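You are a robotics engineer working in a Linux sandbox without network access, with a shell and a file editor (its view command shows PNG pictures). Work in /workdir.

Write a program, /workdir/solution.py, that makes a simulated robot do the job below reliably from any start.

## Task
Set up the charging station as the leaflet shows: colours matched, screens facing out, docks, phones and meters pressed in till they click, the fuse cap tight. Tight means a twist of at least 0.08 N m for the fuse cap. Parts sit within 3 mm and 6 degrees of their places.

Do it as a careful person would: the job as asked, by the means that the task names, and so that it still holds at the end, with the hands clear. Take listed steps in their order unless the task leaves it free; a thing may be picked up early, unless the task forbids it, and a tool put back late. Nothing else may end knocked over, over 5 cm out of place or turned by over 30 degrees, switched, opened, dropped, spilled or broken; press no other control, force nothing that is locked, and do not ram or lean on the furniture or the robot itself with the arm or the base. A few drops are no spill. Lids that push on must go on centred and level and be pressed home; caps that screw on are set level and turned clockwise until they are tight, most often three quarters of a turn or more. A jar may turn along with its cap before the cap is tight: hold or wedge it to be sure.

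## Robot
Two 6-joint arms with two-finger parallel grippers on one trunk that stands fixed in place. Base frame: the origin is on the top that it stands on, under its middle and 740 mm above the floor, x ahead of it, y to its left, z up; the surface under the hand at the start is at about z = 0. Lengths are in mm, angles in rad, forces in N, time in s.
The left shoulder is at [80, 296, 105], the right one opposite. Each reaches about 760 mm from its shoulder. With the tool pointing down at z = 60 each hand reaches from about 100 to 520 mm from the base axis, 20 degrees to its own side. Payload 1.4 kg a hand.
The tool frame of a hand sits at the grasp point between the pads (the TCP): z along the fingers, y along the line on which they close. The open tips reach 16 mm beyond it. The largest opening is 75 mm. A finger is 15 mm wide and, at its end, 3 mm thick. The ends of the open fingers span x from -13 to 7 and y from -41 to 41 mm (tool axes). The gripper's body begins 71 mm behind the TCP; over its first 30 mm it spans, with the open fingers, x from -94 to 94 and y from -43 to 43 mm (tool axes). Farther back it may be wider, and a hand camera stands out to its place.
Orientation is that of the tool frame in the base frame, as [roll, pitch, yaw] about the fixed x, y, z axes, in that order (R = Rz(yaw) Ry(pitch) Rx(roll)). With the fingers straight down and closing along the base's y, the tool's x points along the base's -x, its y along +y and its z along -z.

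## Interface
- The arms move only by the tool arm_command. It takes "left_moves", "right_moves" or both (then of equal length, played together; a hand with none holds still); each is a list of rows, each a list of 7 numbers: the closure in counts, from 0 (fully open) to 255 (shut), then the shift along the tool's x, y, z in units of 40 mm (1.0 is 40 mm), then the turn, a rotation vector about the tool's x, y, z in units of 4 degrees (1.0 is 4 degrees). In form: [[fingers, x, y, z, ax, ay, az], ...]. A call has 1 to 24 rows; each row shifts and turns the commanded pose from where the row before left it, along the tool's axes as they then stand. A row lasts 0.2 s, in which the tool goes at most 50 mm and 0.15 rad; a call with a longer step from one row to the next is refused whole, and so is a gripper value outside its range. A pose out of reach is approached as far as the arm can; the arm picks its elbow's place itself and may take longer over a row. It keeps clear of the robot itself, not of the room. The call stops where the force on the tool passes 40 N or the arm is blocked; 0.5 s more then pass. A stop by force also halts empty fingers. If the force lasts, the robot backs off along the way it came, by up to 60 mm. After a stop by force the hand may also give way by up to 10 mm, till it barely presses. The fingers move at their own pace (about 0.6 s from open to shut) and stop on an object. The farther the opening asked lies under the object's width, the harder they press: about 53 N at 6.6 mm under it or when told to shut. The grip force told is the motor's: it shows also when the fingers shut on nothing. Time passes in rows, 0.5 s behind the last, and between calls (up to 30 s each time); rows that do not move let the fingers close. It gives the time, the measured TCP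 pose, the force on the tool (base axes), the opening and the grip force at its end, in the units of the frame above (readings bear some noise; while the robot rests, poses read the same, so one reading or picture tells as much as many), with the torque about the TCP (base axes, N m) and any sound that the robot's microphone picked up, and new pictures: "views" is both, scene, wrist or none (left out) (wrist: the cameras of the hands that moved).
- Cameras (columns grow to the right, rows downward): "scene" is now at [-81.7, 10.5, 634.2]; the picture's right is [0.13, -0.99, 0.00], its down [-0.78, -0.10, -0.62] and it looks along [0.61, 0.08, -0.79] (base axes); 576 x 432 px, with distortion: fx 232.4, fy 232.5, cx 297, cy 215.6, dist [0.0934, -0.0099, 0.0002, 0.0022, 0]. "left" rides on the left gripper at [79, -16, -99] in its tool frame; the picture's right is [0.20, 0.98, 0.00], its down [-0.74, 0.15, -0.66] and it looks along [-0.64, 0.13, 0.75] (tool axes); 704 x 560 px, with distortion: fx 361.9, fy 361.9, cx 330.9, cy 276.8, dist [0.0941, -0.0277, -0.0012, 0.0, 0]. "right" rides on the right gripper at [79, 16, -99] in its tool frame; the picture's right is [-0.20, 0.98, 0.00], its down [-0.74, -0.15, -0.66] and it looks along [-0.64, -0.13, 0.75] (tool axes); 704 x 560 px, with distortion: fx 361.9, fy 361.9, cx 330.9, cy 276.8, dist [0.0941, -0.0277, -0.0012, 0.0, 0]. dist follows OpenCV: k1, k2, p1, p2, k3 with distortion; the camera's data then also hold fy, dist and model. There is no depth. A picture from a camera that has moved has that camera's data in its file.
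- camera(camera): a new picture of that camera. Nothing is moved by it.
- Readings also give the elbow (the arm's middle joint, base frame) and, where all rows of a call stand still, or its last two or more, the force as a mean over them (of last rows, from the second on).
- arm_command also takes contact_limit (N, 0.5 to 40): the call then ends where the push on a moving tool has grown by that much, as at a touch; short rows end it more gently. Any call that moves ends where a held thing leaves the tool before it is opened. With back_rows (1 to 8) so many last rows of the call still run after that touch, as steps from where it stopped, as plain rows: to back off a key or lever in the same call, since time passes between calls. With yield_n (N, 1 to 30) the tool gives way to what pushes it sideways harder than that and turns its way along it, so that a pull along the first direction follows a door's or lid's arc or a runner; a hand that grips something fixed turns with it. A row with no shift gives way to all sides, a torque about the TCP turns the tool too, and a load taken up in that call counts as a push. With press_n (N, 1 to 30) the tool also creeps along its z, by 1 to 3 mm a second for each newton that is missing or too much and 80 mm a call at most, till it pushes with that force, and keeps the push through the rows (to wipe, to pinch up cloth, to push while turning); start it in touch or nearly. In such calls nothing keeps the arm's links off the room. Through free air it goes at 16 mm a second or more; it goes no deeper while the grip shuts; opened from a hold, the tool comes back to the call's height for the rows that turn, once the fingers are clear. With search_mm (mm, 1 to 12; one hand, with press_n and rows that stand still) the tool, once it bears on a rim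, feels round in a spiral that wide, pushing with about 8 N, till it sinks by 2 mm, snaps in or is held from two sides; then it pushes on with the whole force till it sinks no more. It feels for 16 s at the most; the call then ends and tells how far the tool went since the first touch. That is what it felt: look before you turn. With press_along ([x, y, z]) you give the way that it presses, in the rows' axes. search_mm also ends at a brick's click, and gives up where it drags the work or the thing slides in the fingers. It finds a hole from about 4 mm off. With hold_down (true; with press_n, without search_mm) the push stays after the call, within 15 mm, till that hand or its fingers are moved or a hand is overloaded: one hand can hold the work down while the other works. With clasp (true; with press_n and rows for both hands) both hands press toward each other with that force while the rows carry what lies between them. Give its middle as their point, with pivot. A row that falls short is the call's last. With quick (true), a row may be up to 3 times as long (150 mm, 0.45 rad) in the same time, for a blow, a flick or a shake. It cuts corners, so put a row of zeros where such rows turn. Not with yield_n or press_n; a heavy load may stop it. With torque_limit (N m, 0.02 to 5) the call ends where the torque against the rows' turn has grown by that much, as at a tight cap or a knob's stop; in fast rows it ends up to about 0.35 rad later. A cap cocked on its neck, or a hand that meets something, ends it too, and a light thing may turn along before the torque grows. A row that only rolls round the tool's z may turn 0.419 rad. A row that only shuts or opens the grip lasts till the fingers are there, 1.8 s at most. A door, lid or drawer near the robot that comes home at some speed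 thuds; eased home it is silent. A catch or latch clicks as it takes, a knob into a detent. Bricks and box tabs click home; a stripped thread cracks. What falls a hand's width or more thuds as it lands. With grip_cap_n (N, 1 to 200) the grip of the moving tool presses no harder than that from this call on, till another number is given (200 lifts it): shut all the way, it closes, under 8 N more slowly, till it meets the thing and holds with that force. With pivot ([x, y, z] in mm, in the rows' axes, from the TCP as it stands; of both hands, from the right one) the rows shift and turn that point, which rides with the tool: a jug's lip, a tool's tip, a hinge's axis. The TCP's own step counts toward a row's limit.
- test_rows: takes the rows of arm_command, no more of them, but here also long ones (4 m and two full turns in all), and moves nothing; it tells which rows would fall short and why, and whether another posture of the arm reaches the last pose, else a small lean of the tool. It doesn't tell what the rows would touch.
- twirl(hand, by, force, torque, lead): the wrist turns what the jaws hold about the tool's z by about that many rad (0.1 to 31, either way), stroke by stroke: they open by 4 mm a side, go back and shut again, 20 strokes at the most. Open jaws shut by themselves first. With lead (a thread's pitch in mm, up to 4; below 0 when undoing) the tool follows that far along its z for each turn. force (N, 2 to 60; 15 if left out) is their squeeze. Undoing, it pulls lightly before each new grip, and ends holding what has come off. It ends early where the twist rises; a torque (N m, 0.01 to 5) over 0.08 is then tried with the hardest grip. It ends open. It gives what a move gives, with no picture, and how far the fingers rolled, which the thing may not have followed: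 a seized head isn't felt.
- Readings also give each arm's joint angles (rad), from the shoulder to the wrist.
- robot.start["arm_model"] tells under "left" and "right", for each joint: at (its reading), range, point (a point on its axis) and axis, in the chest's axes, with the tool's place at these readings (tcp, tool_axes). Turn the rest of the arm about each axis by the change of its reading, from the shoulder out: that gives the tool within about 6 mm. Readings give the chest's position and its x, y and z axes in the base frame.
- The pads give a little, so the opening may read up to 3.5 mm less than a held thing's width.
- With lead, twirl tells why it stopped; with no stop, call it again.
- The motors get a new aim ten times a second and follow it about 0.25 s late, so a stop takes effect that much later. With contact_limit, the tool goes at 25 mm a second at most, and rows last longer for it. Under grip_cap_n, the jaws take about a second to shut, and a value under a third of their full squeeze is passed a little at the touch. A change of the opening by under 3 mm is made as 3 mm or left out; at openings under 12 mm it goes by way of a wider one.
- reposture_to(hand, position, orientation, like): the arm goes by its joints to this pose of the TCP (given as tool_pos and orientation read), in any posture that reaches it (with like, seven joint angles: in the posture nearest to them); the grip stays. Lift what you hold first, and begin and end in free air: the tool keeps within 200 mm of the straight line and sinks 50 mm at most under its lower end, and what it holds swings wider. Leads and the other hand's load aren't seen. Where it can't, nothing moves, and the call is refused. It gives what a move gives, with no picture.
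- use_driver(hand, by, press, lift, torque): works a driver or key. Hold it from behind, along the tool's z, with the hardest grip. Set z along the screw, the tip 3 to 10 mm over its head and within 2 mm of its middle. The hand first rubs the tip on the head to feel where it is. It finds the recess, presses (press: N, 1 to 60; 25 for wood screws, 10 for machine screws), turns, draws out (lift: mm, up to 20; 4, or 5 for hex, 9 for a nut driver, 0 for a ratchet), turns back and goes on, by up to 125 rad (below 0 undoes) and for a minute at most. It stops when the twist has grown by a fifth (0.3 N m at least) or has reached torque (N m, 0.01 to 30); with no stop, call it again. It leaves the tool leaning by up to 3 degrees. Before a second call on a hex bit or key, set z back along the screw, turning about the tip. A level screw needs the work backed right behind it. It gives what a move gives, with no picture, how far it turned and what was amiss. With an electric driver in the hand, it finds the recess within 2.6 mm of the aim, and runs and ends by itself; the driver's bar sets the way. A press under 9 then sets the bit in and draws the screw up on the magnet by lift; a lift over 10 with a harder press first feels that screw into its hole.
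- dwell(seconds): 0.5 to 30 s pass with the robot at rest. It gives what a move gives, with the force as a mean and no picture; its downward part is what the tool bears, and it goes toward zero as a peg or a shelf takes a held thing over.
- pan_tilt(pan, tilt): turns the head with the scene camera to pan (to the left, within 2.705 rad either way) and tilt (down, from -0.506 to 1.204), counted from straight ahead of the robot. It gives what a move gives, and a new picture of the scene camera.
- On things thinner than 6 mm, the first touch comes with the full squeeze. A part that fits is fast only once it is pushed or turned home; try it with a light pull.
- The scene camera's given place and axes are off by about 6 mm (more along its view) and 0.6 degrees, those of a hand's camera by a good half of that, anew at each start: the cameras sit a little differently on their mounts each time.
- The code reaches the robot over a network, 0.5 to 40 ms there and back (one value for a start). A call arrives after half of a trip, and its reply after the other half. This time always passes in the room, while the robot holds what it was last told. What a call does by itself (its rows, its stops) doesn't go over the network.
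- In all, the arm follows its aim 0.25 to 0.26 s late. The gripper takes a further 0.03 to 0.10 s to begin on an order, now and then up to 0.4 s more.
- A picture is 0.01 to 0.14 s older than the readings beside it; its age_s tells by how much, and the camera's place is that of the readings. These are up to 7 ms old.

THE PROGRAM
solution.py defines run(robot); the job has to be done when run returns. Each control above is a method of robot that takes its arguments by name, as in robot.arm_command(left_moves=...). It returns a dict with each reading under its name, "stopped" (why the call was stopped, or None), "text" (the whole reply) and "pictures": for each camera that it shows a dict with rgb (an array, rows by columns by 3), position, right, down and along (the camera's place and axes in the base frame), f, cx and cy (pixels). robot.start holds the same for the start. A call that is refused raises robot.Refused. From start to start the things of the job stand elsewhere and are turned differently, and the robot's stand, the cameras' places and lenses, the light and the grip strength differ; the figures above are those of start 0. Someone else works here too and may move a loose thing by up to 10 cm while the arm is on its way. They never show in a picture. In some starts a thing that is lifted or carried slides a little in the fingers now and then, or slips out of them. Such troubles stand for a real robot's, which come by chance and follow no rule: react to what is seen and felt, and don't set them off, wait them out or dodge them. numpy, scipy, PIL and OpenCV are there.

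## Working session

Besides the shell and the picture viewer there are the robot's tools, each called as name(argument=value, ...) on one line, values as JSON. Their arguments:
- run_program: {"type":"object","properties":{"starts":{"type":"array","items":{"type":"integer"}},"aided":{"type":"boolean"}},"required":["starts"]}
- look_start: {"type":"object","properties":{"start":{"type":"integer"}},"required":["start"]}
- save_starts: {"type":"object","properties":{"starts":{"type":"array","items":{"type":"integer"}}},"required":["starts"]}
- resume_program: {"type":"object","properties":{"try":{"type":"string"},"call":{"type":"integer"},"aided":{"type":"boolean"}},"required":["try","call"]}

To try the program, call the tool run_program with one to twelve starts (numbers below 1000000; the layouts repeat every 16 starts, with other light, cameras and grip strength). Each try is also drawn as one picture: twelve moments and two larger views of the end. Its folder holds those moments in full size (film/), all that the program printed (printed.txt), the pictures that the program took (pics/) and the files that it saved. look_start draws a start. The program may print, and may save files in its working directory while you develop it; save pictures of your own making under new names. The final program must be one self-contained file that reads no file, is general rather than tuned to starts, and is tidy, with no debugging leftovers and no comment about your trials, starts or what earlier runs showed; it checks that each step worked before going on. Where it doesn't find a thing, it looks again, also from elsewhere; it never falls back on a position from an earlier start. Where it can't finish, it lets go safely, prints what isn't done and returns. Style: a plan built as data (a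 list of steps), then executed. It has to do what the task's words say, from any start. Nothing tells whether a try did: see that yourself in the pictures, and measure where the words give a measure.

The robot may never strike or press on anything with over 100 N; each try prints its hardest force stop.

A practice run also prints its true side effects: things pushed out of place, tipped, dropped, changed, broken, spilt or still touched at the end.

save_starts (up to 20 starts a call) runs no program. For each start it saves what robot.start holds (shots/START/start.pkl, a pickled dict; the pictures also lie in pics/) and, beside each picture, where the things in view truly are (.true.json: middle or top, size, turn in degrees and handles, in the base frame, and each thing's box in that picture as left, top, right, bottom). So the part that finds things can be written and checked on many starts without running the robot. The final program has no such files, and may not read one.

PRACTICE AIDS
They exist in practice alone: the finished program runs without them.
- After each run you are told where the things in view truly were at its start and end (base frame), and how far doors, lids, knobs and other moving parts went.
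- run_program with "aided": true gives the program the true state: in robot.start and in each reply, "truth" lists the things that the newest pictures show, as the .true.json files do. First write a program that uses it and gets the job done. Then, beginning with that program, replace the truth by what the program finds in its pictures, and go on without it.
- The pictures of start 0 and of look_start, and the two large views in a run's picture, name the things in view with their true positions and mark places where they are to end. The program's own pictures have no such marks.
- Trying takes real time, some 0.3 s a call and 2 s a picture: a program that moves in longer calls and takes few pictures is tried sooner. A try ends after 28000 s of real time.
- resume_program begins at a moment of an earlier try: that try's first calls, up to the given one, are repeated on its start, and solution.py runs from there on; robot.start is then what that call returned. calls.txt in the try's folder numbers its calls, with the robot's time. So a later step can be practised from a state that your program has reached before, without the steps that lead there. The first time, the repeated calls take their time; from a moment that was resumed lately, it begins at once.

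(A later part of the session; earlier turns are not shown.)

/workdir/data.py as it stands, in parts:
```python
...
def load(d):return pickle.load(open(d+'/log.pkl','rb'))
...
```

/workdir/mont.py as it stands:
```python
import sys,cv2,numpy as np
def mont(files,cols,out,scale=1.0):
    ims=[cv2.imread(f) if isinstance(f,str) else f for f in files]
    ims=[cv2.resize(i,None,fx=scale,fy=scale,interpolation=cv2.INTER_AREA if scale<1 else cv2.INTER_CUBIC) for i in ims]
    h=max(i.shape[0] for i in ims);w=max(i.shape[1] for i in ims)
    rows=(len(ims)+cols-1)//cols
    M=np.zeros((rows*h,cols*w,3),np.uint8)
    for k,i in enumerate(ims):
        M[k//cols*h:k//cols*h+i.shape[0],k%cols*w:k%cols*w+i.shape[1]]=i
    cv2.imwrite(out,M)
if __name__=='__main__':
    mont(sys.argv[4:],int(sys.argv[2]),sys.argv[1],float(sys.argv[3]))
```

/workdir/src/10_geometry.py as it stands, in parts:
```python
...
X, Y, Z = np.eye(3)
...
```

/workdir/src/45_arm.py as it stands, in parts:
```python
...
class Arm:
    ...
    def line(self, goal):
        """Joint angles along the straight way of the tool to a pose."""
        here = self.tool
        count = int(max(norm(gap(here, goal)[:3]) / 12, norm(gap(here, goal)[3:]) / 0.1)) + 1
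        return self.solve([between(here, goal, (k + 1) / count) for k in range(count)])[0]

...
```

run_program(starts=[1,2,5], aided=true)

```text
start 1: the program ran to its end; ended at 197 s after 244 calls; force stops 0; side effects: none; picture: runs/009_start1/film.png
truly, at the start (base frame, mm): back rest middle [374.0, -277.0, 51.0], turned -103.0 degrees; back rest middle [417.0, -286.0, 51.0], turned -103.0 degrees; back rest middle [460.0, -296.0, 51.0], turned -103.0 degrees; back rest middle [503.0, -306.0, 51.0], turned -103.0 degrees; red dock middle [316.0, 146.0, 15.0], turned -64.0 degrees; red phone middle [418.0, 257.0, 70.0], turned -93.0 degrees; plug-in meter middle [290.0, -149.0, 41.0], turned -86.0 degrees; yellow dock middle [382.0, 362.0, 15.0], turned -93.0 degrees; yellow phone middle [522.0, 252.0, 70.0], turned -93.0 degrees; plug-in meter middle [293.0, -197.0, 41.0], turned -86.0 degrees; green dock middle [128.0, 36.0, 13.0], turned -55.0 degrees; green phone middle [366.0, 260.0, 70.0], turned -93.0 degrees; plug-in meter middle [296.0, -245.0, 41.0], turned -86.0 degrees; blue dock middle [210.0, 80.0, 15.0], turned -118.0 degrees; blue phone middle [470.0, 255.0, 70.0], turned -93.0 degrees; plug-in meter middle [299.0, -293.0, 41.0], turned -86.0 degrees
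truly, at the end (base frame, mm): back rest middle [374.0, -277.0, 51.0], turned -103.0 degrees; back rest middle [417.0, -286.0, 51.0], turned -103.0 degrees; back rest middle [460.0, -296.0, 51.0], turned -103.0 degrees; back rest middle [503.0, -306.0, 51.0], turned -103.0 degrees; red dock middle [316.0, 146.0, 15.0], turned -64.0 degrees; red phone middle [418.0, 257.0, 70.0], turned -93.0 degrees; plug-in meter middle [290.0, -149.0, 41.0], turned -86.0 degrees; yellow dock middle [382.0, 362.0, 15.0], turned -93.0 degrees; yellow phone middle [522.0, 252.0, 70.0], turned -93.0 degrees; plug-in meter middle [293.0, -197.0, 41.0], turned -86.0 degrees; green dock middle [128.0, 36.0, 13.0], turned -55.0 degrees; green phone middle [366.0, 260.0, 70.0], turned -93.0 degrees; plug-in meter middle [296.0, -245.0, 41.0], turned -86.0 degrees; blue dock middle [210.0, 80.0, 15.0], turned -118.0 degrees; blue phone middle [470.0, 255.0, 70.0], turned -93.0 degrees; plug-in meter middle [299.0, -293.0, 41.0], turned -86.0 degrees
clock 197 calls 244 cpu 1

start 2: the program ran to its end; ended at 68 s after 83 calls; force stops 0; side effects: none; picture: runs/009_start2/film.png
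truly, at the start (base frame, mm): back rest middle [341.0, -222.0, 51.0], turned -105.0 degrees; back rest middle [384.0, -233.0, 51.0], turned -105.0 degrees; back rest middle [426.0, -244.0, 51.0], turned -105.0 degrees; back rest middle [469.0, -255.0, 51.0], turned -105.0 degrees; fuse middle [211.0, -220.0, 24.0], turned -77.0 degrees; red dock middle [275.0, -136.0, 15.0], turned -139.0 degrees; red phone middle [432.0, 392.0, 70.0], turned -78.0 degrees; plug-in meter middle [167.0, -33.0, 41.0], turned -77.0 degrees; yellow dock middle [317.0, 302.0, 15.0], turned -75.0 degrees; yellow phone middle [533.0, 414.0, 70.0], turned -78.0 degrees; plug-in meter middle [178.0, -80.0, 41.0], turned -77.0 degrees; green dock middle [159.0, 158.0, 15.0], turned -7.0 degrees; green phone middle [381.0, 381.0, 70.0], turned -78.0 degrees; plug-in meter middle [189.0, -126.0, 41.0], turned -77.0 degrees; blue dock middle [99.0, 143.0, 13.0], turned 158.0 degrees; blue phone middle [482.0, 403.0, 70.0], turned -78.0 degrees
truly, at the end (base frame, mm): back rest middle [341.0, -222.0, 51.0], turned -105.0 degrees; back rest middle [384.0, -233.0, 51.0], turned -105.0 degrees; back rest middle [426.0, -244.0, 51.0], turned -105.0 degrees; back rest middle [469.0, -255.0, 51.0], turned -105.0 degrees; fuse middle [211.0, -220.0, 24.0], turned -77.0 degrees; red dock middle [275.0, -136.0, 15.0], turned -139.0 degrees; red phone middle [432.0, 392.0, 70.0], turned -78.0 degrees; plug-in meter middle [167.0, -33.0, 41.0], turned -77.0 degrees; yellow dock middle [317.0, 302.0, 15.0], turned -75.0 degrees; yellow phone middle [533.0, 414.0, 70.0], turned -78.0 degrees; plug-in meter middle [178.0, -80.0, 41.0], turned -77.0 degrees; green dock middle [159.0, 158.0, 15.0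], turned -7.0 degrees; green phone middle [381.0, 381.0, 70.0], turned -78.0 degrees; plug-in meter middle [189.0, -126.0, 41.0], turned -77.0 degrees; blue dock middle [99.0, 143.0, 13.0], turned 158.0 degrees; blue phone middle [482.0, 403.0, 70.0], turned -78.0 degrees
^^^^
  File "solution.py", line 1720, in call
    rep=getattr(s.r,name)(**k);DEV['n']+=1;DEV['clock']=rep.get('clock',DEV['clock']);DEV['last']=rep
           ~~~~~~~~~~~~^^
Refused: row 1 steps farther than a row can; nothing moved

clock 68 calls 82 cpu 0

start 5: the program ran to its end; ended at 121 s after 128 calls; force stops 0; side effects: none; picture: runs/009_start5/film.png
truly, at the start (base frame, mm): back rest middle [419.0, -289.0, 51.0], turned -88.0 degrees; back rest middle [463.0, -288.0, 51.0], turned -88.0 degrees; back rest middle [507.0, -286.0, 51.0], turned -88.0 degrees; back rest middle [551.0, -285.0, 51.0], turned -88.0 degrees; red dock middle [157.0, 0.0, 13.0], turned 86.0 degrees; red phone middle [432.0, 302.0, 70.0], turned -92.0 degrees; plug-in meter middle [319.0, -106.0, 41.0], turned -112.0 degrees; yellow dock middle [121.0, 197.0, 13.0], turned 54.0 degrees; yellow phone middle [535.0, 299.0, 70.0], turned -92.0 degrees; plug-in meter middle [301.0, -150.0, 41.0], turned -112.0 degrees; green dock middle [312.0, 180.0, 15.0], turned -134.0 degrees; green phone middle [379.0, 303.0, 70.0], turned -92.0 degrees; plug-in meter middle [282.0, -195.0, 41.0], turned -112.0 degrees; blue dock middle [243.0, 160.0, 15.0], turned -82.0 degrees; blue phone middle [483.0, 300.0, 70.0], turned -92.0 degrees; plug-in meter middle [264.0, -239.0, 41.0], turned -112.0 degrees
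truly, at the end (base frame, mm): back rest middle [419.0, -289.0, 51.0], turned -88.0 degrees; back rest middle [463.0, -288.0, 51.0], turned -88.0 degrees; back rest middle [507.0, -286.0, 51.0], turned -88.0 degrees; back rest middle [551.0, -285.0, 51.0], turned -88.0 degrees; red dock middle [157.0, 0.0, 13.0], turned 86.0 degrees; red phone middle [432.0, 302.0, 70.0], turned -92.0 degrees; plug-in meter middle [319.0, -106.0, 41.0], turned -112.0 degrees; yellow dock middle [121.0, 197.0, 13.0], turned 54.0 degrees; yellow phone middle [535.0, 299.0, 70.0], turned -92.0 degrees; plug-in meter middle [301.0, -150.0, 41.0], turned -112.0 degrees; green dock middle [312.0, 180.0, 15.0], turned -134.0 degrees; green phone middle [379.0, 303.0, 70.0], turned -92.0 degrees; plug-in meter middle [282.0, -195.0, 41.0], turned -112.0 degrees; blue dock middle [243.0, 160.0, 15.0], turned -82.0 degrees; blue phone middle [483.0, 300.0, 70.0], turned -92.0 degrees; plug-in meter middle [264.0, -239.0, 41.0], turned -112.0 degrees
^^^^
  File "solution.py", line 1720, in call
    rep=getattr(s.r,name)(**k);DEV['n']+=1;DEV['clock']=rep.get('clock',DEV['clock']);DEV['last']=rep
           ~~~~~~~~~~~~^^
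Refused: row 1 steps farther than a row can; nothing moved

clock 121 calls 127 cpu 0
```

```bash
cd /workdir && cat > plot.py <<'E'
import numpy as np,cv2
def plot(series,size=(520,300),title=''):
    """series: list of (x,y,colour,style)"""
    im=np.full((size[1],size[0],3),255,np.uint8);X=np.concatenate([np.ravel(s[0]) for s in series]);Y=np.concatenate([np.ravel(s[1]) for s in series])
    x0,x1,y0,y1=X.min(),X.max()+1e-9,Y.min(),Y.max()+1e-9
    P=lambda x,y:np.c_[40+(np.asarray(x)-x0)/(x1-x0)*(size[0]-50),size[1]-20-(np.asarray(y)-y0)/(y1-y0)*(size[1]-40)].astype(np.int32)
    for lo,hi,ax in((x0,x1,0),(y0,y1,1)):
        st=10**np.floor(np.log10(hi-lo));st=st/5 if (hi-lo)/st<2 else st/2 if (hi-lo)/st<5 else st
        for t in np.arange(np.ceil(lo/st),hi/st)*st:
            p=P([t,t],[y0,y1]) if ax==0 else P([x0,x1],[t,t]);cv2.line(im,p[0],p[1],(225,225,225));cv2.putText(im,'%g'%round(t,6),(p[0][0]-8,size[1]-5) if ax==0 else (2,p[0][1]+3),0,.35,(0,0,0))
    for x,y,c,st in series:
        p=P(x,y)
        if '-' in st:cv2.polylines(im,[p],False,c,1,16)
        if '.' in st:
            for q in p:cv2.circle(im,q,2,c,-1)
    cv2.putText(im,title,(45,14),0,.5,(0,0,0));return im
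E
cat > t.py <<'E'
from dev import *
from plot import plot
R=pickle.load(open('runs/009_start1/R.pkl','rb'));ims=[]
A=np.array([r[1] for r in R if r[0] in('all','wait')])*1000;Q=np.array([r[2] for r in R if r[0] in('all','wait')])*1000
for j in range(6):ims.append(plot([(np.arange(len(A)),A[:,j]-A[0,j],(200,200,0),'-'),(np.arange(len(A)),Q[:,j]-A[0,j],(0,0,255),'.-')],title='all j%d'%(j+1)))
for j in range(6):
    A=np.array([r[1] for r in R if r[0]=='j%d'%j])*1000;Q=np.array([r[2] for r in R if r[0]=='j%d'%j])*1000
    ims.append(plot([(np.arange(len(A)),A[:,j]-A[0,j],(200,200,0),'-'),(np.arange(len(A)),Q[:,j]-A[0,j],(0,0,255),'.-')]+[(np.arange(len(A)),Q[:,k]-Q[0,k],(150,150,150),'-') for k in range(6) if k!=j],title='single j%d'%(j+1)))
mont(ims,3,'v/a.png')
E
python t.py
```

```text
(no output)
```

View /workdir/v/a.png

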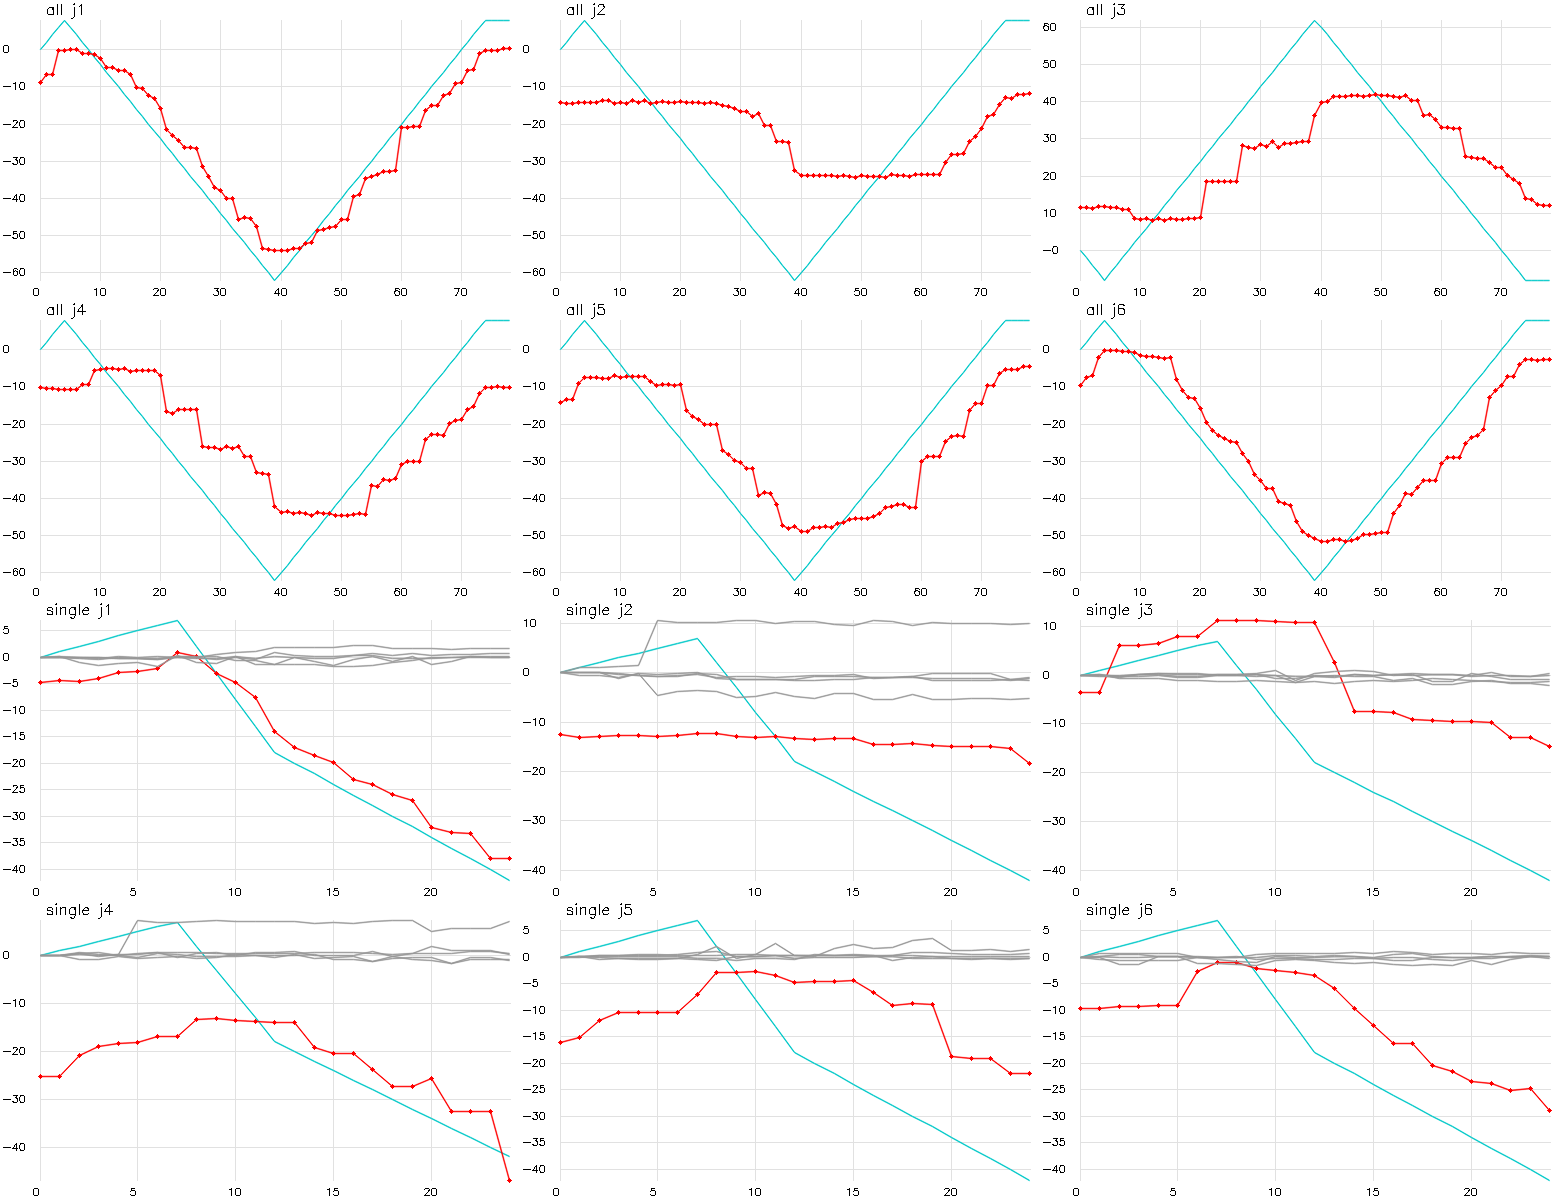

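```bash
cd /workdir && wc -l src/*.py && cat src/00_head.py src/10_geometry.py src/20_fit.py src/30_models.py
```

```text
   10 src/00_head.py
  146 src/10_geometry.py
  262 src/20_fit.py
   67 src/30_models.py
   99 src/35_spot.py
   87 src/40_chain.py
  174 src/45_arm.py
   95 src/50_survey.py
  170 src/55_room.py
  120 src/60_route.py
  178 src/65_bench.py
  292 src/70_job.py
    5 src/80_plan.py
 1705 total
import copy
import functools
import itertools

import cv2
import numpy as np
from scipy.linalg import block_diag
from scipy.spatial import ConvexHull
from scipy.spatial.transform import Rotation

# ---------------------------------------------------------------- geometry

X, Y, Z = np.eye(3)
DOWN = np.diag([-1.0, 1.0, -1.0])


def rot(axis, angle):
    """Rotation matrix (or a stack of them) about a unit axis."""
    return Rotation.from_rotvec(np.multiply.outer(angle, np.asarray(axis, float))).as_matrix()


def pose(p=(0, 0, 0), R=None):
    T = np.eye(4)
    T[:3, 3] = p
    if R is not None:
        T[:3, :3] = R
    return T


def flat_pose(x, y, z, yaw=0.0):
    return pose((x, y, z), rot(Z, yaw))


def inv(T):
    return pose(-T[:3, :3].T @ T[:3, 3], T[:3, :3].T)


def apply(T, P):
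    return np.asarray(P, float) @ T[:3, :3].T + T[:3, 3]


def shifted(T, by):
    return pose(T[:3, 3] + by, T[:3, :3])


def step(d):
    """The pose that a shift and a rotation vector make."""
    return pose(d[:3], Rotation.from_rotvec(d[3:]).as_matrix())


def gap(A, B):
    """Shift and rotation vector from pose A to pose B, in A's axes."""
    D = inv(A) @ B
    return np.r_[D[:3, 3], Rotation.from_matrix(D[:3, :3]).as_rotvec()]


def between(A, B, share):
    return A @ step(gap(A, B) * share)


def yaw_of(T):
    return np.arctan2(T[1, 0], T[0, 0])


def lean_of(T):
    return np.arccos(np.clip(T[2, 2], -1, 1))


def wrap(a):
    return (a + np.pi) % (2 * np.pi) - np.pi


def norm(v):
    return np.linalg.norm(v, axis=-1)


def unit(v):
    v = np.asarray(v, float)
    return v / (norm(v)[..., None] + 1e-12)


def skew(v):
    return np.cross(np.eye(3), v)


def carry_over(T):
    """Turns a small motion of a frame into the motion of a pose T that rides on it."""
    R = T[:3, :3].T
    return np.block([[R, -R @ skew(T[:3, 3])], [np.zeros((3, 3)), R]])


def spread(mm, deg):
    """Covariance of a pose from its standard deviations along and about its axes."""
    return np.diag(np.r_[np.broadcast_to(mm, 3), np.radians(np.broadcast_to(deg, 3))] ** 2)


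class Solid:
    """A convex body: the hull of some points. Its tone tells how its outline shows in a picture."""

    def __init__(self, points, tone=None):
        hull = ConvexHull(np.asarray(points, float))
        self.points, self.tone = hull.points[hull.vertices], tone
        _, first, face = np.unique(hull.equations.round(4) + 0.0, axis=0, return_index=True, return_inverse=True)
        self.planes, face = hull.equations[first], face.ravel()
        ends, sides = [], []
        for i, (corners, others) in enumerate(zip(hull.simplices, hull.neighbors)):
            for k, j in enumerate(others):
                if j > i and face[i] != face[j]:
                    ends.append(hull.points[np.delete(corners, k)])
                    sides.append((face[i], face[j]))
        self.ends, self.sides = np.array(ends), np.array(sides)
        self.middle = (self.points.min(0) + self.points.max(0)) / 2
        self.radius = norm(self.points - self.middle).max()

    def hides(self, eye, P, grow=0.0):
        """Which of the points P lie behind or in this body, seen from eye."""
        n, d = self.planes[:, :3], self.planes[:, 3] - grow
        start, rate = n @ eye + d, (P - eye) @ n.T
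        t = -start / np.where(abs(rate) < 1e-9, 1e-9, rate)
        enter = np.where(rate < -1e-9, t, 0).max(1)
        leave = np.where(rate >= -1e-9, t, 1).min(1)
        return enter < np.minimum(leave, 1)

    def distance(self, P):
        return (P @ self.planes[:, :3].T + self.planes[:, 3]).max(-1)


def box(x, y, z, tone=None, bevel=0.0):
    """A block between the given bounds; a number stands for plus and minus that much."""
    bounds = [(-b, b) if np.isscalar(b) else b for b in (x, y, z)]
    corners = np.array(list(itertools.product(*bounds)), float)
    if bevel:
        inward = np.sign(corners.mean(0) - corners) * bevel
        corners = np.concatenate([corners + inward * (1 - axis) for axis in np.eye(3)])
    return Solid(corners, tone)


def rounded(a, b, r, n=3):
    """Outline of a rectangle with half sides a and b and round corners."""
    turns = [(k + i / n) * np.pi / 2 for k in range(4) for i in range(n + 1)]
    signs = np.repeat([(1, 1), (-1, 1), (-1, -1), (1, -1)], n + 1, axis=0)
    return signs * (a - r, b - r) + r * np.c_[np.cos(turns), np.sin(turns)]


def slab(axis, middle, a, b, half, r, bevel=0.0, tone=None):
    """A plate across the given axis, with round corners and bevelled rims."""
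    layers = [(bevel, half), (0, half - bevel)]
    P = [np.insert(rounded(a - cut, b - cut, r - cut), axis, sign * h, axis=1)
         for cut, h in layers for sign in (-1, 1)]
    return Solid(np.concatenate(P) + middle, tone)


def drum(radius, z, tone=None, at=(0, 0), sides=20):
    a = np.arange(sides) * 2 * np.pi / sides
    ring = at + radius * 1.005 * np.c_[np.cos(a), np.sin(a)]
    return Solid([(x, y, h) for x, y in ring for h in z], tone)
# ---------------------------------------------------------------- fitting shapes to pictures

# A tone is a mix of red, green and blue that rises from outside an edge to inside it.
# The fourth number is 1 where it may as well fall.
TONES = {
    "red": (0.8, -0.5, -0.3, 0), "yellow": (0.4, 0.4, -0.8, 0),
    "green": (-0.3, 0.8, -0.5, 0), "blue": (-0.1, -0.7, 0.8, 0),
    "dark": (-0.33, -0.34, -0.33, 0), "light": (0.5, 0.3, 0.2, 0), "any": (0.6, 0.25, 0.15, 1),
}
COLOURS = ("red", "yellow", "green", "blue")
TONES.update({"not " + colour: tuple(-v for v in TONES[colour]) for colour in COLOURS})


class Shape:
    """Convex bodies, and marks: lines on their faces as (end, end, inward, face normal, tone, chamfer)."""

    def __init__(self, solids, marks=()):
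        self.solids, self.marks = list(solids), list(marks)

    def __add__(self, other):
        return Shape(self.solids + other.solids, self.marks + other.marks)

    def moved(self, by):
        return Shape([Solid(solid.points + by, solid.tone) for solid in self.solids],
                     [(a + by, b + by, *rest) for a, b, *rest in self.marks])

    def lines(self, eye):
        """The marks that face the eye and the outlines of the bodies."""
        found = []
        for a, b, inward, normal, tone, chamfer in self.marks:
            sight = unit(eye - (a + b) / 2)
            if sight @ normal > 0.12:
                sunk = chamfer * ((normal - inward) if sight @ (normal + inward) < 0 else 0)
                found.append((a + sunk, b + sunk, inward, tone, -1))
        for i, solid in enumerate(self.solids):
            if solid.tone:
                facing = solid.planes[:, :3] @ eye + solid.planes[:, 3] > 0
                for a, b in solid.ends[facing[solid.sides[:, 0]] != facing[solid.sides[:, 1]]]:
                    found.append((a, b, solid.middle - a, solid.tone, i))
        return found


def frame_marks(middle, u, v, tone, chamfer=0.0, corner=0.0):
    """The four sides of a rectangle with half sides u and v on a face with normal u x v."""
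    middle, u, v = (np.array(w, float) for w in (middle, u, v))
    normal = unit(np.cross(u, v))
    middle = middle - chamfer * normal
    return [(middle + s * p - q, middle + s * p + q, -s * unit(p), normal, tone, chamfer)
            for p, q in ((u, v - corner * unit(v)), (v, u - corner * unit(u))) for s in (-1, 1)]


class View:
    """A picture with its lens. T is the camera's pose and cov its doubt."""

    def __init__(self, picture, gains=None):
        self.focus = np.array([picture["f"], picture.get("fy", picture["f"])], float)
        self.centre = np.array([picture["cx"], picture["cy"]], float)
        self.dist = np.array(picture.get("dist", np.zeros(5)), float)
        axes = np.array([picture["right"], picture["down"], picture["along"]], float).T
        self.T = self.read = pose(picture["position"], Rotation.from_matrix(axes).as_matrix())
        self.cov = np.zeros((6, 6))
        self.blinds = []
        rgb = np.asarray(picture["rgb"], np.float32)[..., :3]
        self.size = np.array(rgb.shape[1::-1])
        self.gains = self.balance(rgb) if gains is None else gains
        rgb = cv2.GaussianBlur(rgb, (0, 0), 0.6) * self.gains.astype(np.float32)
        self.image = rgb / np.float32(np.percentile(rgb[::6, ::6].mean(2), 85))

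    @staticmethod
    def balance(rgb):
        """Gains that make the commonest bright colour grey, leaving out the bluish half of the picture."""
        px = cv2.blur(rgb, (5, 5))[::6, ::6].reshape(-1, 3) + 1
        px = np.log(px[px.mean(1) > np.percentile(px.mean(1), 45)])
        tint = px - px.mean(1, keepdims=True)
        warmth = tint[:, 0] - tint[:, 2]
        cast = np.median(tint[warmth >= np.median(warmth)], 0)
        for width in (0.15, 0.1, 0.06):
            weight = np.exp(-(norm(tint - cast) / width) ** 2) + 1e-9
            cast = weight @ tint / weight.sum()
        return np.exp(-cast)

    def lens(self, Q):
        """Pixels of points given in the camera's frame."""
        depth = np.maximum(Q[..., 2], 1e-3)
        x, y = np.clip(Q[..., 0] / depth, -1.5, 1.5), np.clip(Q[..., 1] / depth, -1.5, 1.5)
        k1, k2, p1, p2, k3 = self.dist
        r2 = x * x + y * y
        far = np.minimum(r2, 2.6)
        g = 1 + far * (k1 + far * (k2 + far * k3))
        bent = np.stack([x * g + 2 * p1 * x * y + p2 * (r2 + 2 * x * x),
                         y * g + p1 * (r2 + 2 * y * y) + 2 * p2 * x * y], -1)
        return bent * self.focus + self.centre

    def project(self, P):
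        return self.lens(apply(inv(self.T), P))

    def rays(self, uv):
        uv = np.atleast_2d(np.asarray(uv, float))
        Q = np.c_[(uv - self.centre) / self.focus, np.ones(len(uv))]
        for _ in range(10):
            Q[:, :2] += 0.85 * (uv - self.lens(Q)) / self.focus
        return Q @ self.T[:3, :3].T

    def on_level(self, uv, z):
        ray = self.rays(uv)
        return self.T[:3, 3] + ray * ((z - self.T[2, 3]) / np.minimum(ray[:, 2], -1e-3))[:, None]

    def holds(self, uv, rim=3):
        return ((uv > rim) & (uv < self.size - 1 - rim)).all(-1)

    def shows(self, thing):
        """Whether the middle of a thing lies well within the picture."""
        Q = apply(inv(self.T) @ thing.T, thing.middle)
        return Q[2] > 30 and self.holds(self.lens(Q), 25)

    def sample(self, uv, image=None):
        uv = np.asarray(uv, np.float32)
        image = self.image if image is None else image
        return cv2.remap(image, uv[..., 0], uv[..., 1], cv2.INTER_LINEAR, borderMode=cv2.BORDER_REPLICATE)

    def hidden(self, P, others=()):
        """Which points the hand's own body or other things, as (shape, pose, margin), hide."""
        eye, out = self.T[:3, 3], np.zeros(len(P), bool)
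        sight = unit(P - eye)
        for shape, T, grow in [*self.blinds, *others]:
            back = inv(T)
            local_eye, local = apply(back, eye), apply(back, P)
            for solid in shape.solids:
                offset = apply(T, solid.middle) - eye
                near = ~out & (norm(np.cross(sight, offset)) < solid.radius + 2 * grow)
                if near.any():
                    out[near] = solid.hides(local_eye, local[near], grow)
        return out


class Edges:
    """Points on the lines of a shape that a view should show, and how they move with the shape's pose."""

    def __init__(self, view, shape, T, others, spacing):
        self.view, self.count = view, 0
        to_camera = inv(view.T) @ T
        eye = inv(to_camera)[:3, 3]
        lines = shape.lines(eye)
        if not lines:
            return
        a, b, inward = (np.array([line[k] for line in lines]) for k in range(3))
        pixel = norm((a + b) / 2 - eye) / view.focus[0]
        length = norm(np.cross(b - a, unit(a - eye))) / pixel
        is_mark = np.array([line[4] < 0 for line in lines])
        counts = np.clip(np.round(length / spacing), length > 1.2, 60).astype(int)
        line = np.repeat(np.arange(len(lines)), counts)
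        share = np.concatenate([(np.arange(n) + 0.5) / max(n, 1) for n in counts])
        trim = np.where(is_mark, np.minimum(1.5 / (length + 1e-6), 0.3), 0)[line]
        P = a[line] + (b - a)[line] * (trim + share * (1 - 2 * trim))[:, None]
        out = unit(np.cross((b - a)[line], P - eye))
        out *= -np.sign((out * inward[line]).sum(1))[:, None] * pixel[line, None]
        Q = apply(to_camera, P)
        keep = (Q[:, 2] > 20) & view.holds(view.lens(Q))
        self.total = len(P)
        owner = np.array([item[4] for item in lines])[line]
        tone = np.array([item[3] for item in lines])[line]
        for i, solid in enumerate(shape.solids):
            keep &= (owner == i) | ~solid.hides(eye, P + unit(eye - P) * np.where(owner < 0, 2.5, 0.3)[:, None])
            if solid.tone:
                keep &= (owner == i) | (owner < 0) | (tone != solid.tone) | ~solid.hides(eye, eye + 3 * (P + 1.5 * out - eye))
        keep[keep] = ~view.hidden(apply(T, P[keep]), others)
        self.count = int(keep.sum())
        if not self.count:
            return
        P, Q, out, self.line, self.tone = P[keep], Q[keep], out[keep], line[keep], tone[keep]
        self.P, self.uv = P, view.lens(Q)
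        R = to_camera[:3, :3]
        along = unit(view.lens(Q + 0.1 * unit(b - a)[self.line] @ R.T) - self.uv)
        self.normal = along[:, ::-1] * (1, -1)
        self.normal *= np.sign(((view.lens(Q + out @ R.T) - self.uv) * self.normal).sum(1))[:, None]
        slope = np.stack([((view.lens(Q + 0.01 * R[:, k]) - self.uv) * self.normal).sum(1) for k in range(3)], 1) * 100
        self.J = np.c_[slope, np.cross(P, slope)]
        self.weight = 1 / np.sqrt(np.bincount(self.line)[self.line] * 0.25 + 1)

    def strength(self, reach):
        """How much of the expected edge there is at each whole pixel from -reach to reach outward."""
        s = np.arange(-reach - 1, reach + 2)[None, :, None]
        line = self.uv[:, None] + s * self.normal[:, None]
        along = (self.normal[:, ::-1] * (1, -1))[:, None]
        colours = sum(self.view.sample(line + k * along) for k in (-1, 0, 1)) / 3
        mix = np.array([TONES[t] for t in self.tone])
        level = np.einsum("nsc,nc->ns", colours, mix[:, :3])
        drop = (level[:, :-2] - level[:, 2:]) / np.sqrt(np.maximum(colours[:, 1:-1].mean(2), 0.03) + 0.1)
        drop = np.where(mix[:, 3:] > 0, abs(drop), drop)
        return np.maximum(drop, 0) * self.view.holds(line[:, 1:-1], 0)

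    def nearest(self, reach):
        """Offset and trust of the best edge within reach of each point."""
        S = self.strength(reach + 1)
        s = np.arange(-reach, reach + 1)
        peak = (S[:, 1:-1] >= S[:, :-2]) & (S[:, 1:-1] >= S[:, 2:])
        k = (S[:, 1:-1] * peak / (1 + (s / (0.6 * reach)) ** 2)).argmax(1)
        i = np.arange(len(S))
        before, top, after = S[i, k], S[i, k + 1], S[i, k + 2]
        offset = s[k] + np.clip(0.5 * (before - after) / np.minimum(before - 2 * top + after, -1e-6), -0.6, 0.6)
        return offset, peak[i, k] * top ** 2 / (top ** 2 + 0.05 ** 2)


class Fit:
    """The pose of a shape that suits a view best. support is the share of its edges that were found."""

    def __init__(self, view, shape, T, cov, others=(), search=True):
        self.view, self.shape, self.others = view, shape, others
        self.guess, self.prior = T, np.linalg.inv(cov + 1e-10 * np.eye(6))
        self.T, self.cov, self.info = T, cov, np.zeros((6, 6))
        self.count, self.support, self.seen = 0, 0.0, 0.0
        if search:
            self.search(cov)
            self.search(cov * 0.15)
        for reach, width in ((4, 1.5), (2, 0.7), (2, 0.45)):
            self.refine(reach, width)

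    def search(self, cov):
        """Tries many poses within the doubt and closes in on those that lie on the most edges."""
        edges = Edges(self.view, self.shape, self.T, self.others, 4.0)
        if edges.count < 6:
            return
        root = np.linalg.cholesky(cov + 1e-10 * np.eye(6))
        J = (edges.J @ root).astype(np.float32)
        sway = np.percentile(norm(J), 90)
        reach = int(np.clip(3 * sway + 2, 4, 70))
        S = edges.strength(reach)
        S = (S ** 2 / (S ** 2 + 0.08 ** 2) * edges.weight[:, None] ** 0.5).astype(np.float32)
        start = np.linalg.solve(root, gap(self.guess, self.T))
        rows = (np.arange(edges.count) * (2 * reach + 1))[None]
        chance = np.random.default_rng(0)
        tries = chance.standard_normal((1500, 6)) * chance.uniform(0.3, 1.4, (1500, 1))
        tries[0] = 0
        prior = root.T @ self.prior @ root
        for blur in np.geomspace(max(sway / 3, 0.8), 0.6, 5):
            soft = np.maximum(cv2.GaussianBlur(S, (2 * int(2.5 * blur) + 1, 1), blur) * (1 + blur / 2) ** 0.7, 0.7 * S)
            soft[:, [0, -1]] = 0
            at = np.clip(np.rint(tries.astype(np.float32) @ J.T) + reach, 0, 2 * reach).astype(int)
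            far = ((tries + start) @ prior * (tries + start)).sum(1)
            score = soft.ravel()[rows + at].mean(1) - 0.002 * far
            best = tries[np.argsort(-score)[:20]]
            shape = np.linalg.cholesky(np.linalg.inv(J.T @ J / (edges.count * (0.5 * blur) ** 2) + 4 * np.eye(6)))
            tries = np.r_[best, best[chance.integers(0, 20, 500)] + chance.standard_normal((500, 6)) @ shape.T]
        self.T = self.T @ step(root @ best[0])

    def refine(self, reach, width):
        edges = self.edges = Edges(self.view, self.shape, self.T, self.others, 2.5)
        self.count = edges.count
        if edges.count < 6:
            self.support = 0.0
            return
        offset, trust = edges.nearest(reach)
        drift, d = gap(self.guess, self.T), np.zeros(6)
        for _ in range(5):
            miss = offset - edges.J @ d
            w = trust * edges.weight ** 2 / (1 + (miss / width) ** 2) ** 2 / 0.3 ** 2
            self.info = edges.J.T @ (w[:, None] * edges.J)
            self.cov = np.linalg.inv(self.info + self.prior)
            d = self.cov @ (edges.J.T @ (w * offset) - self.prior @ drift)
        self.T = self.T @ step(d)
        self.found = (abs(offset - edges.J @ d) < 1.0) & (trust > 0.3)
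        self.support, self.seen = self.found.mean(), edges.count / edges.total

# ---------------------------------------------------------------- what the things look like

# A part's frame has its origin in the middle of its foot; set in place, x points away from the robot.
# The station's frame lies on its top, in the middle of the row of coloured labels.
MAT, STATION_TOP = 2.0, 36.4
BAYS = dict(zip(COLOURS, (117.0, 39.0, -39.0, -117.0)))
HOLDER = (31.0, -181.0)
HOLES = {"rest": (50.62, 2.25, 25.32, 0.95), "dock": (31.0, 14.22, 20.17, 0.95), "meter": (-25.0, 2.37, 6.13, 1.3)}


def hole_marks(kind, bay):
    x, deep, wide, chamfer = HOLES[kind]
    return frame_marks((x, BAYS[bay], 0), deep * X, wide * Y, "dark", chamfer)


LABELS = Shape([], [m for bay, y in BAYS.items() for m in frame_marks((0, y, 0), 7 * X, 27 * Y, bay)])
HOUSING = Shape([slab(2, (19.2, -18.1, -17.2), 62.3, 180, 17.2, 6.2, 0.4, "any")],
                frame_marks((-43.07, -18.1, -17.4), 10.8 * Z, 165 * Y, "dark"))
FUSE_HOLDER = Shape([drum(9.85, (0, 4), "dark", HOLDER), drum(5.85, (4, 9.5), "dark", HOLDER)])
STATION = LABELS + HOUSING + FUSE_HOLDER + Shape([], [m for bay in BAYS for kind in HOLES for m in hole_marks(kind, bay)])
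LEAFLET = Shape([Solid([(x + back, y, z) for x, z in ((0, 0), (160, 258)) for y in (-213, 213) for back in (0, 2)], "light")])


def dock_shape(colour):
    return Shape([box(14, 20, (0, 20.1), colour, 0.95), box((-14, -3.2), 20, (18, 26.2), colour, 0.95),
                  slab(2, (10, 0, 23.3), 1.25, 4, 3.2, 1, 0, "not " + colour)])


def phone_shape(colour):
    return Shape([slab(0, (0, 0, 62), 29, 62, 5, 8.4, 1, colour)],
                 frame_marks((-5, 0, 62), 58 * Z, 25.75 * Y, "not " + colour, corner=6)
                 + frame_marks((-5, 0, 85.6), 8.2 * Z, 15.3 * Y, "light"))


REST = Shape([slab(0, (0, 0, 42.5), 25, 42.5, 2, 6.5, 0.5, "any")])
METER = Shape([slab(0, (0, 0, 37), 12, 25, 6, 2.1, 1.3, "any"), box(2.25, 6, (0, 13))],
              frame_marks((-6, 0, 36.7), 19 * Z, 9.65 * Y, "dark")
              + frame_marks((-6, 0, 43.7), 9.2 * Z, 8.3 * Y, "light")
              + frame_marks((0, 0, 62), 2.36 * X, 6.19 * Y, "dark"))
FUSE = Shape([drum(3.1, (0, 32), "any", sides=12)])
CAP = Shape([Solid(np.r_[drum(10.95, (0, 18.7)).points, drum(9.6, (0, 20)).points], "dark")])

# Each rack: its half length, half width and height, and the feet of the things in it.
RACKS = {
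    "phone": ((101, 40, 30), [(52 * k - 78, 0, 6) for k in range(4)]),
    "rest": ((84.3, 34.5, 26), [(44 * k - 66, 0, 6) for k in range(4)]),
    "meter": ((22, 113, 20), [(0, 96 - 48 * k, 8) for k in range(4)] + [(0, -96, 6)]),
}


def rack_shape(kind):
    a, b, h = RACKS[kind][0]
    return Shape([slab(2, (0, 0, h / 2), a, b, h / 2, 5, 0.8, "dark")])


@functools.lru_cache
def finger_shape(opening):
    """Both fingers, from the tips to where they stop tapering, in the tool frame."""
    tip = [(6.2, 0, 13.6), (6.2, 2.7, 13.6), (-5.45, 0, 13.9), (-5.45, 2.7, 13.9)]
    knee = [(x, y, -10.2) for x in (5.35, -24.55) for y in (0, 7.4)]
    root = [(x, y, -48) for x in (5.8, -49) for y in (0, 22.4)]
    return Shape([Solid([(x, side * (y + opening / 2), z) for x, y, z in part], "dark")
                  for side in (-1, 1) for part in (tip + knee, knee + root)])


PALM = Shape([box((-94, 8), 90, (-105, -44))])
```

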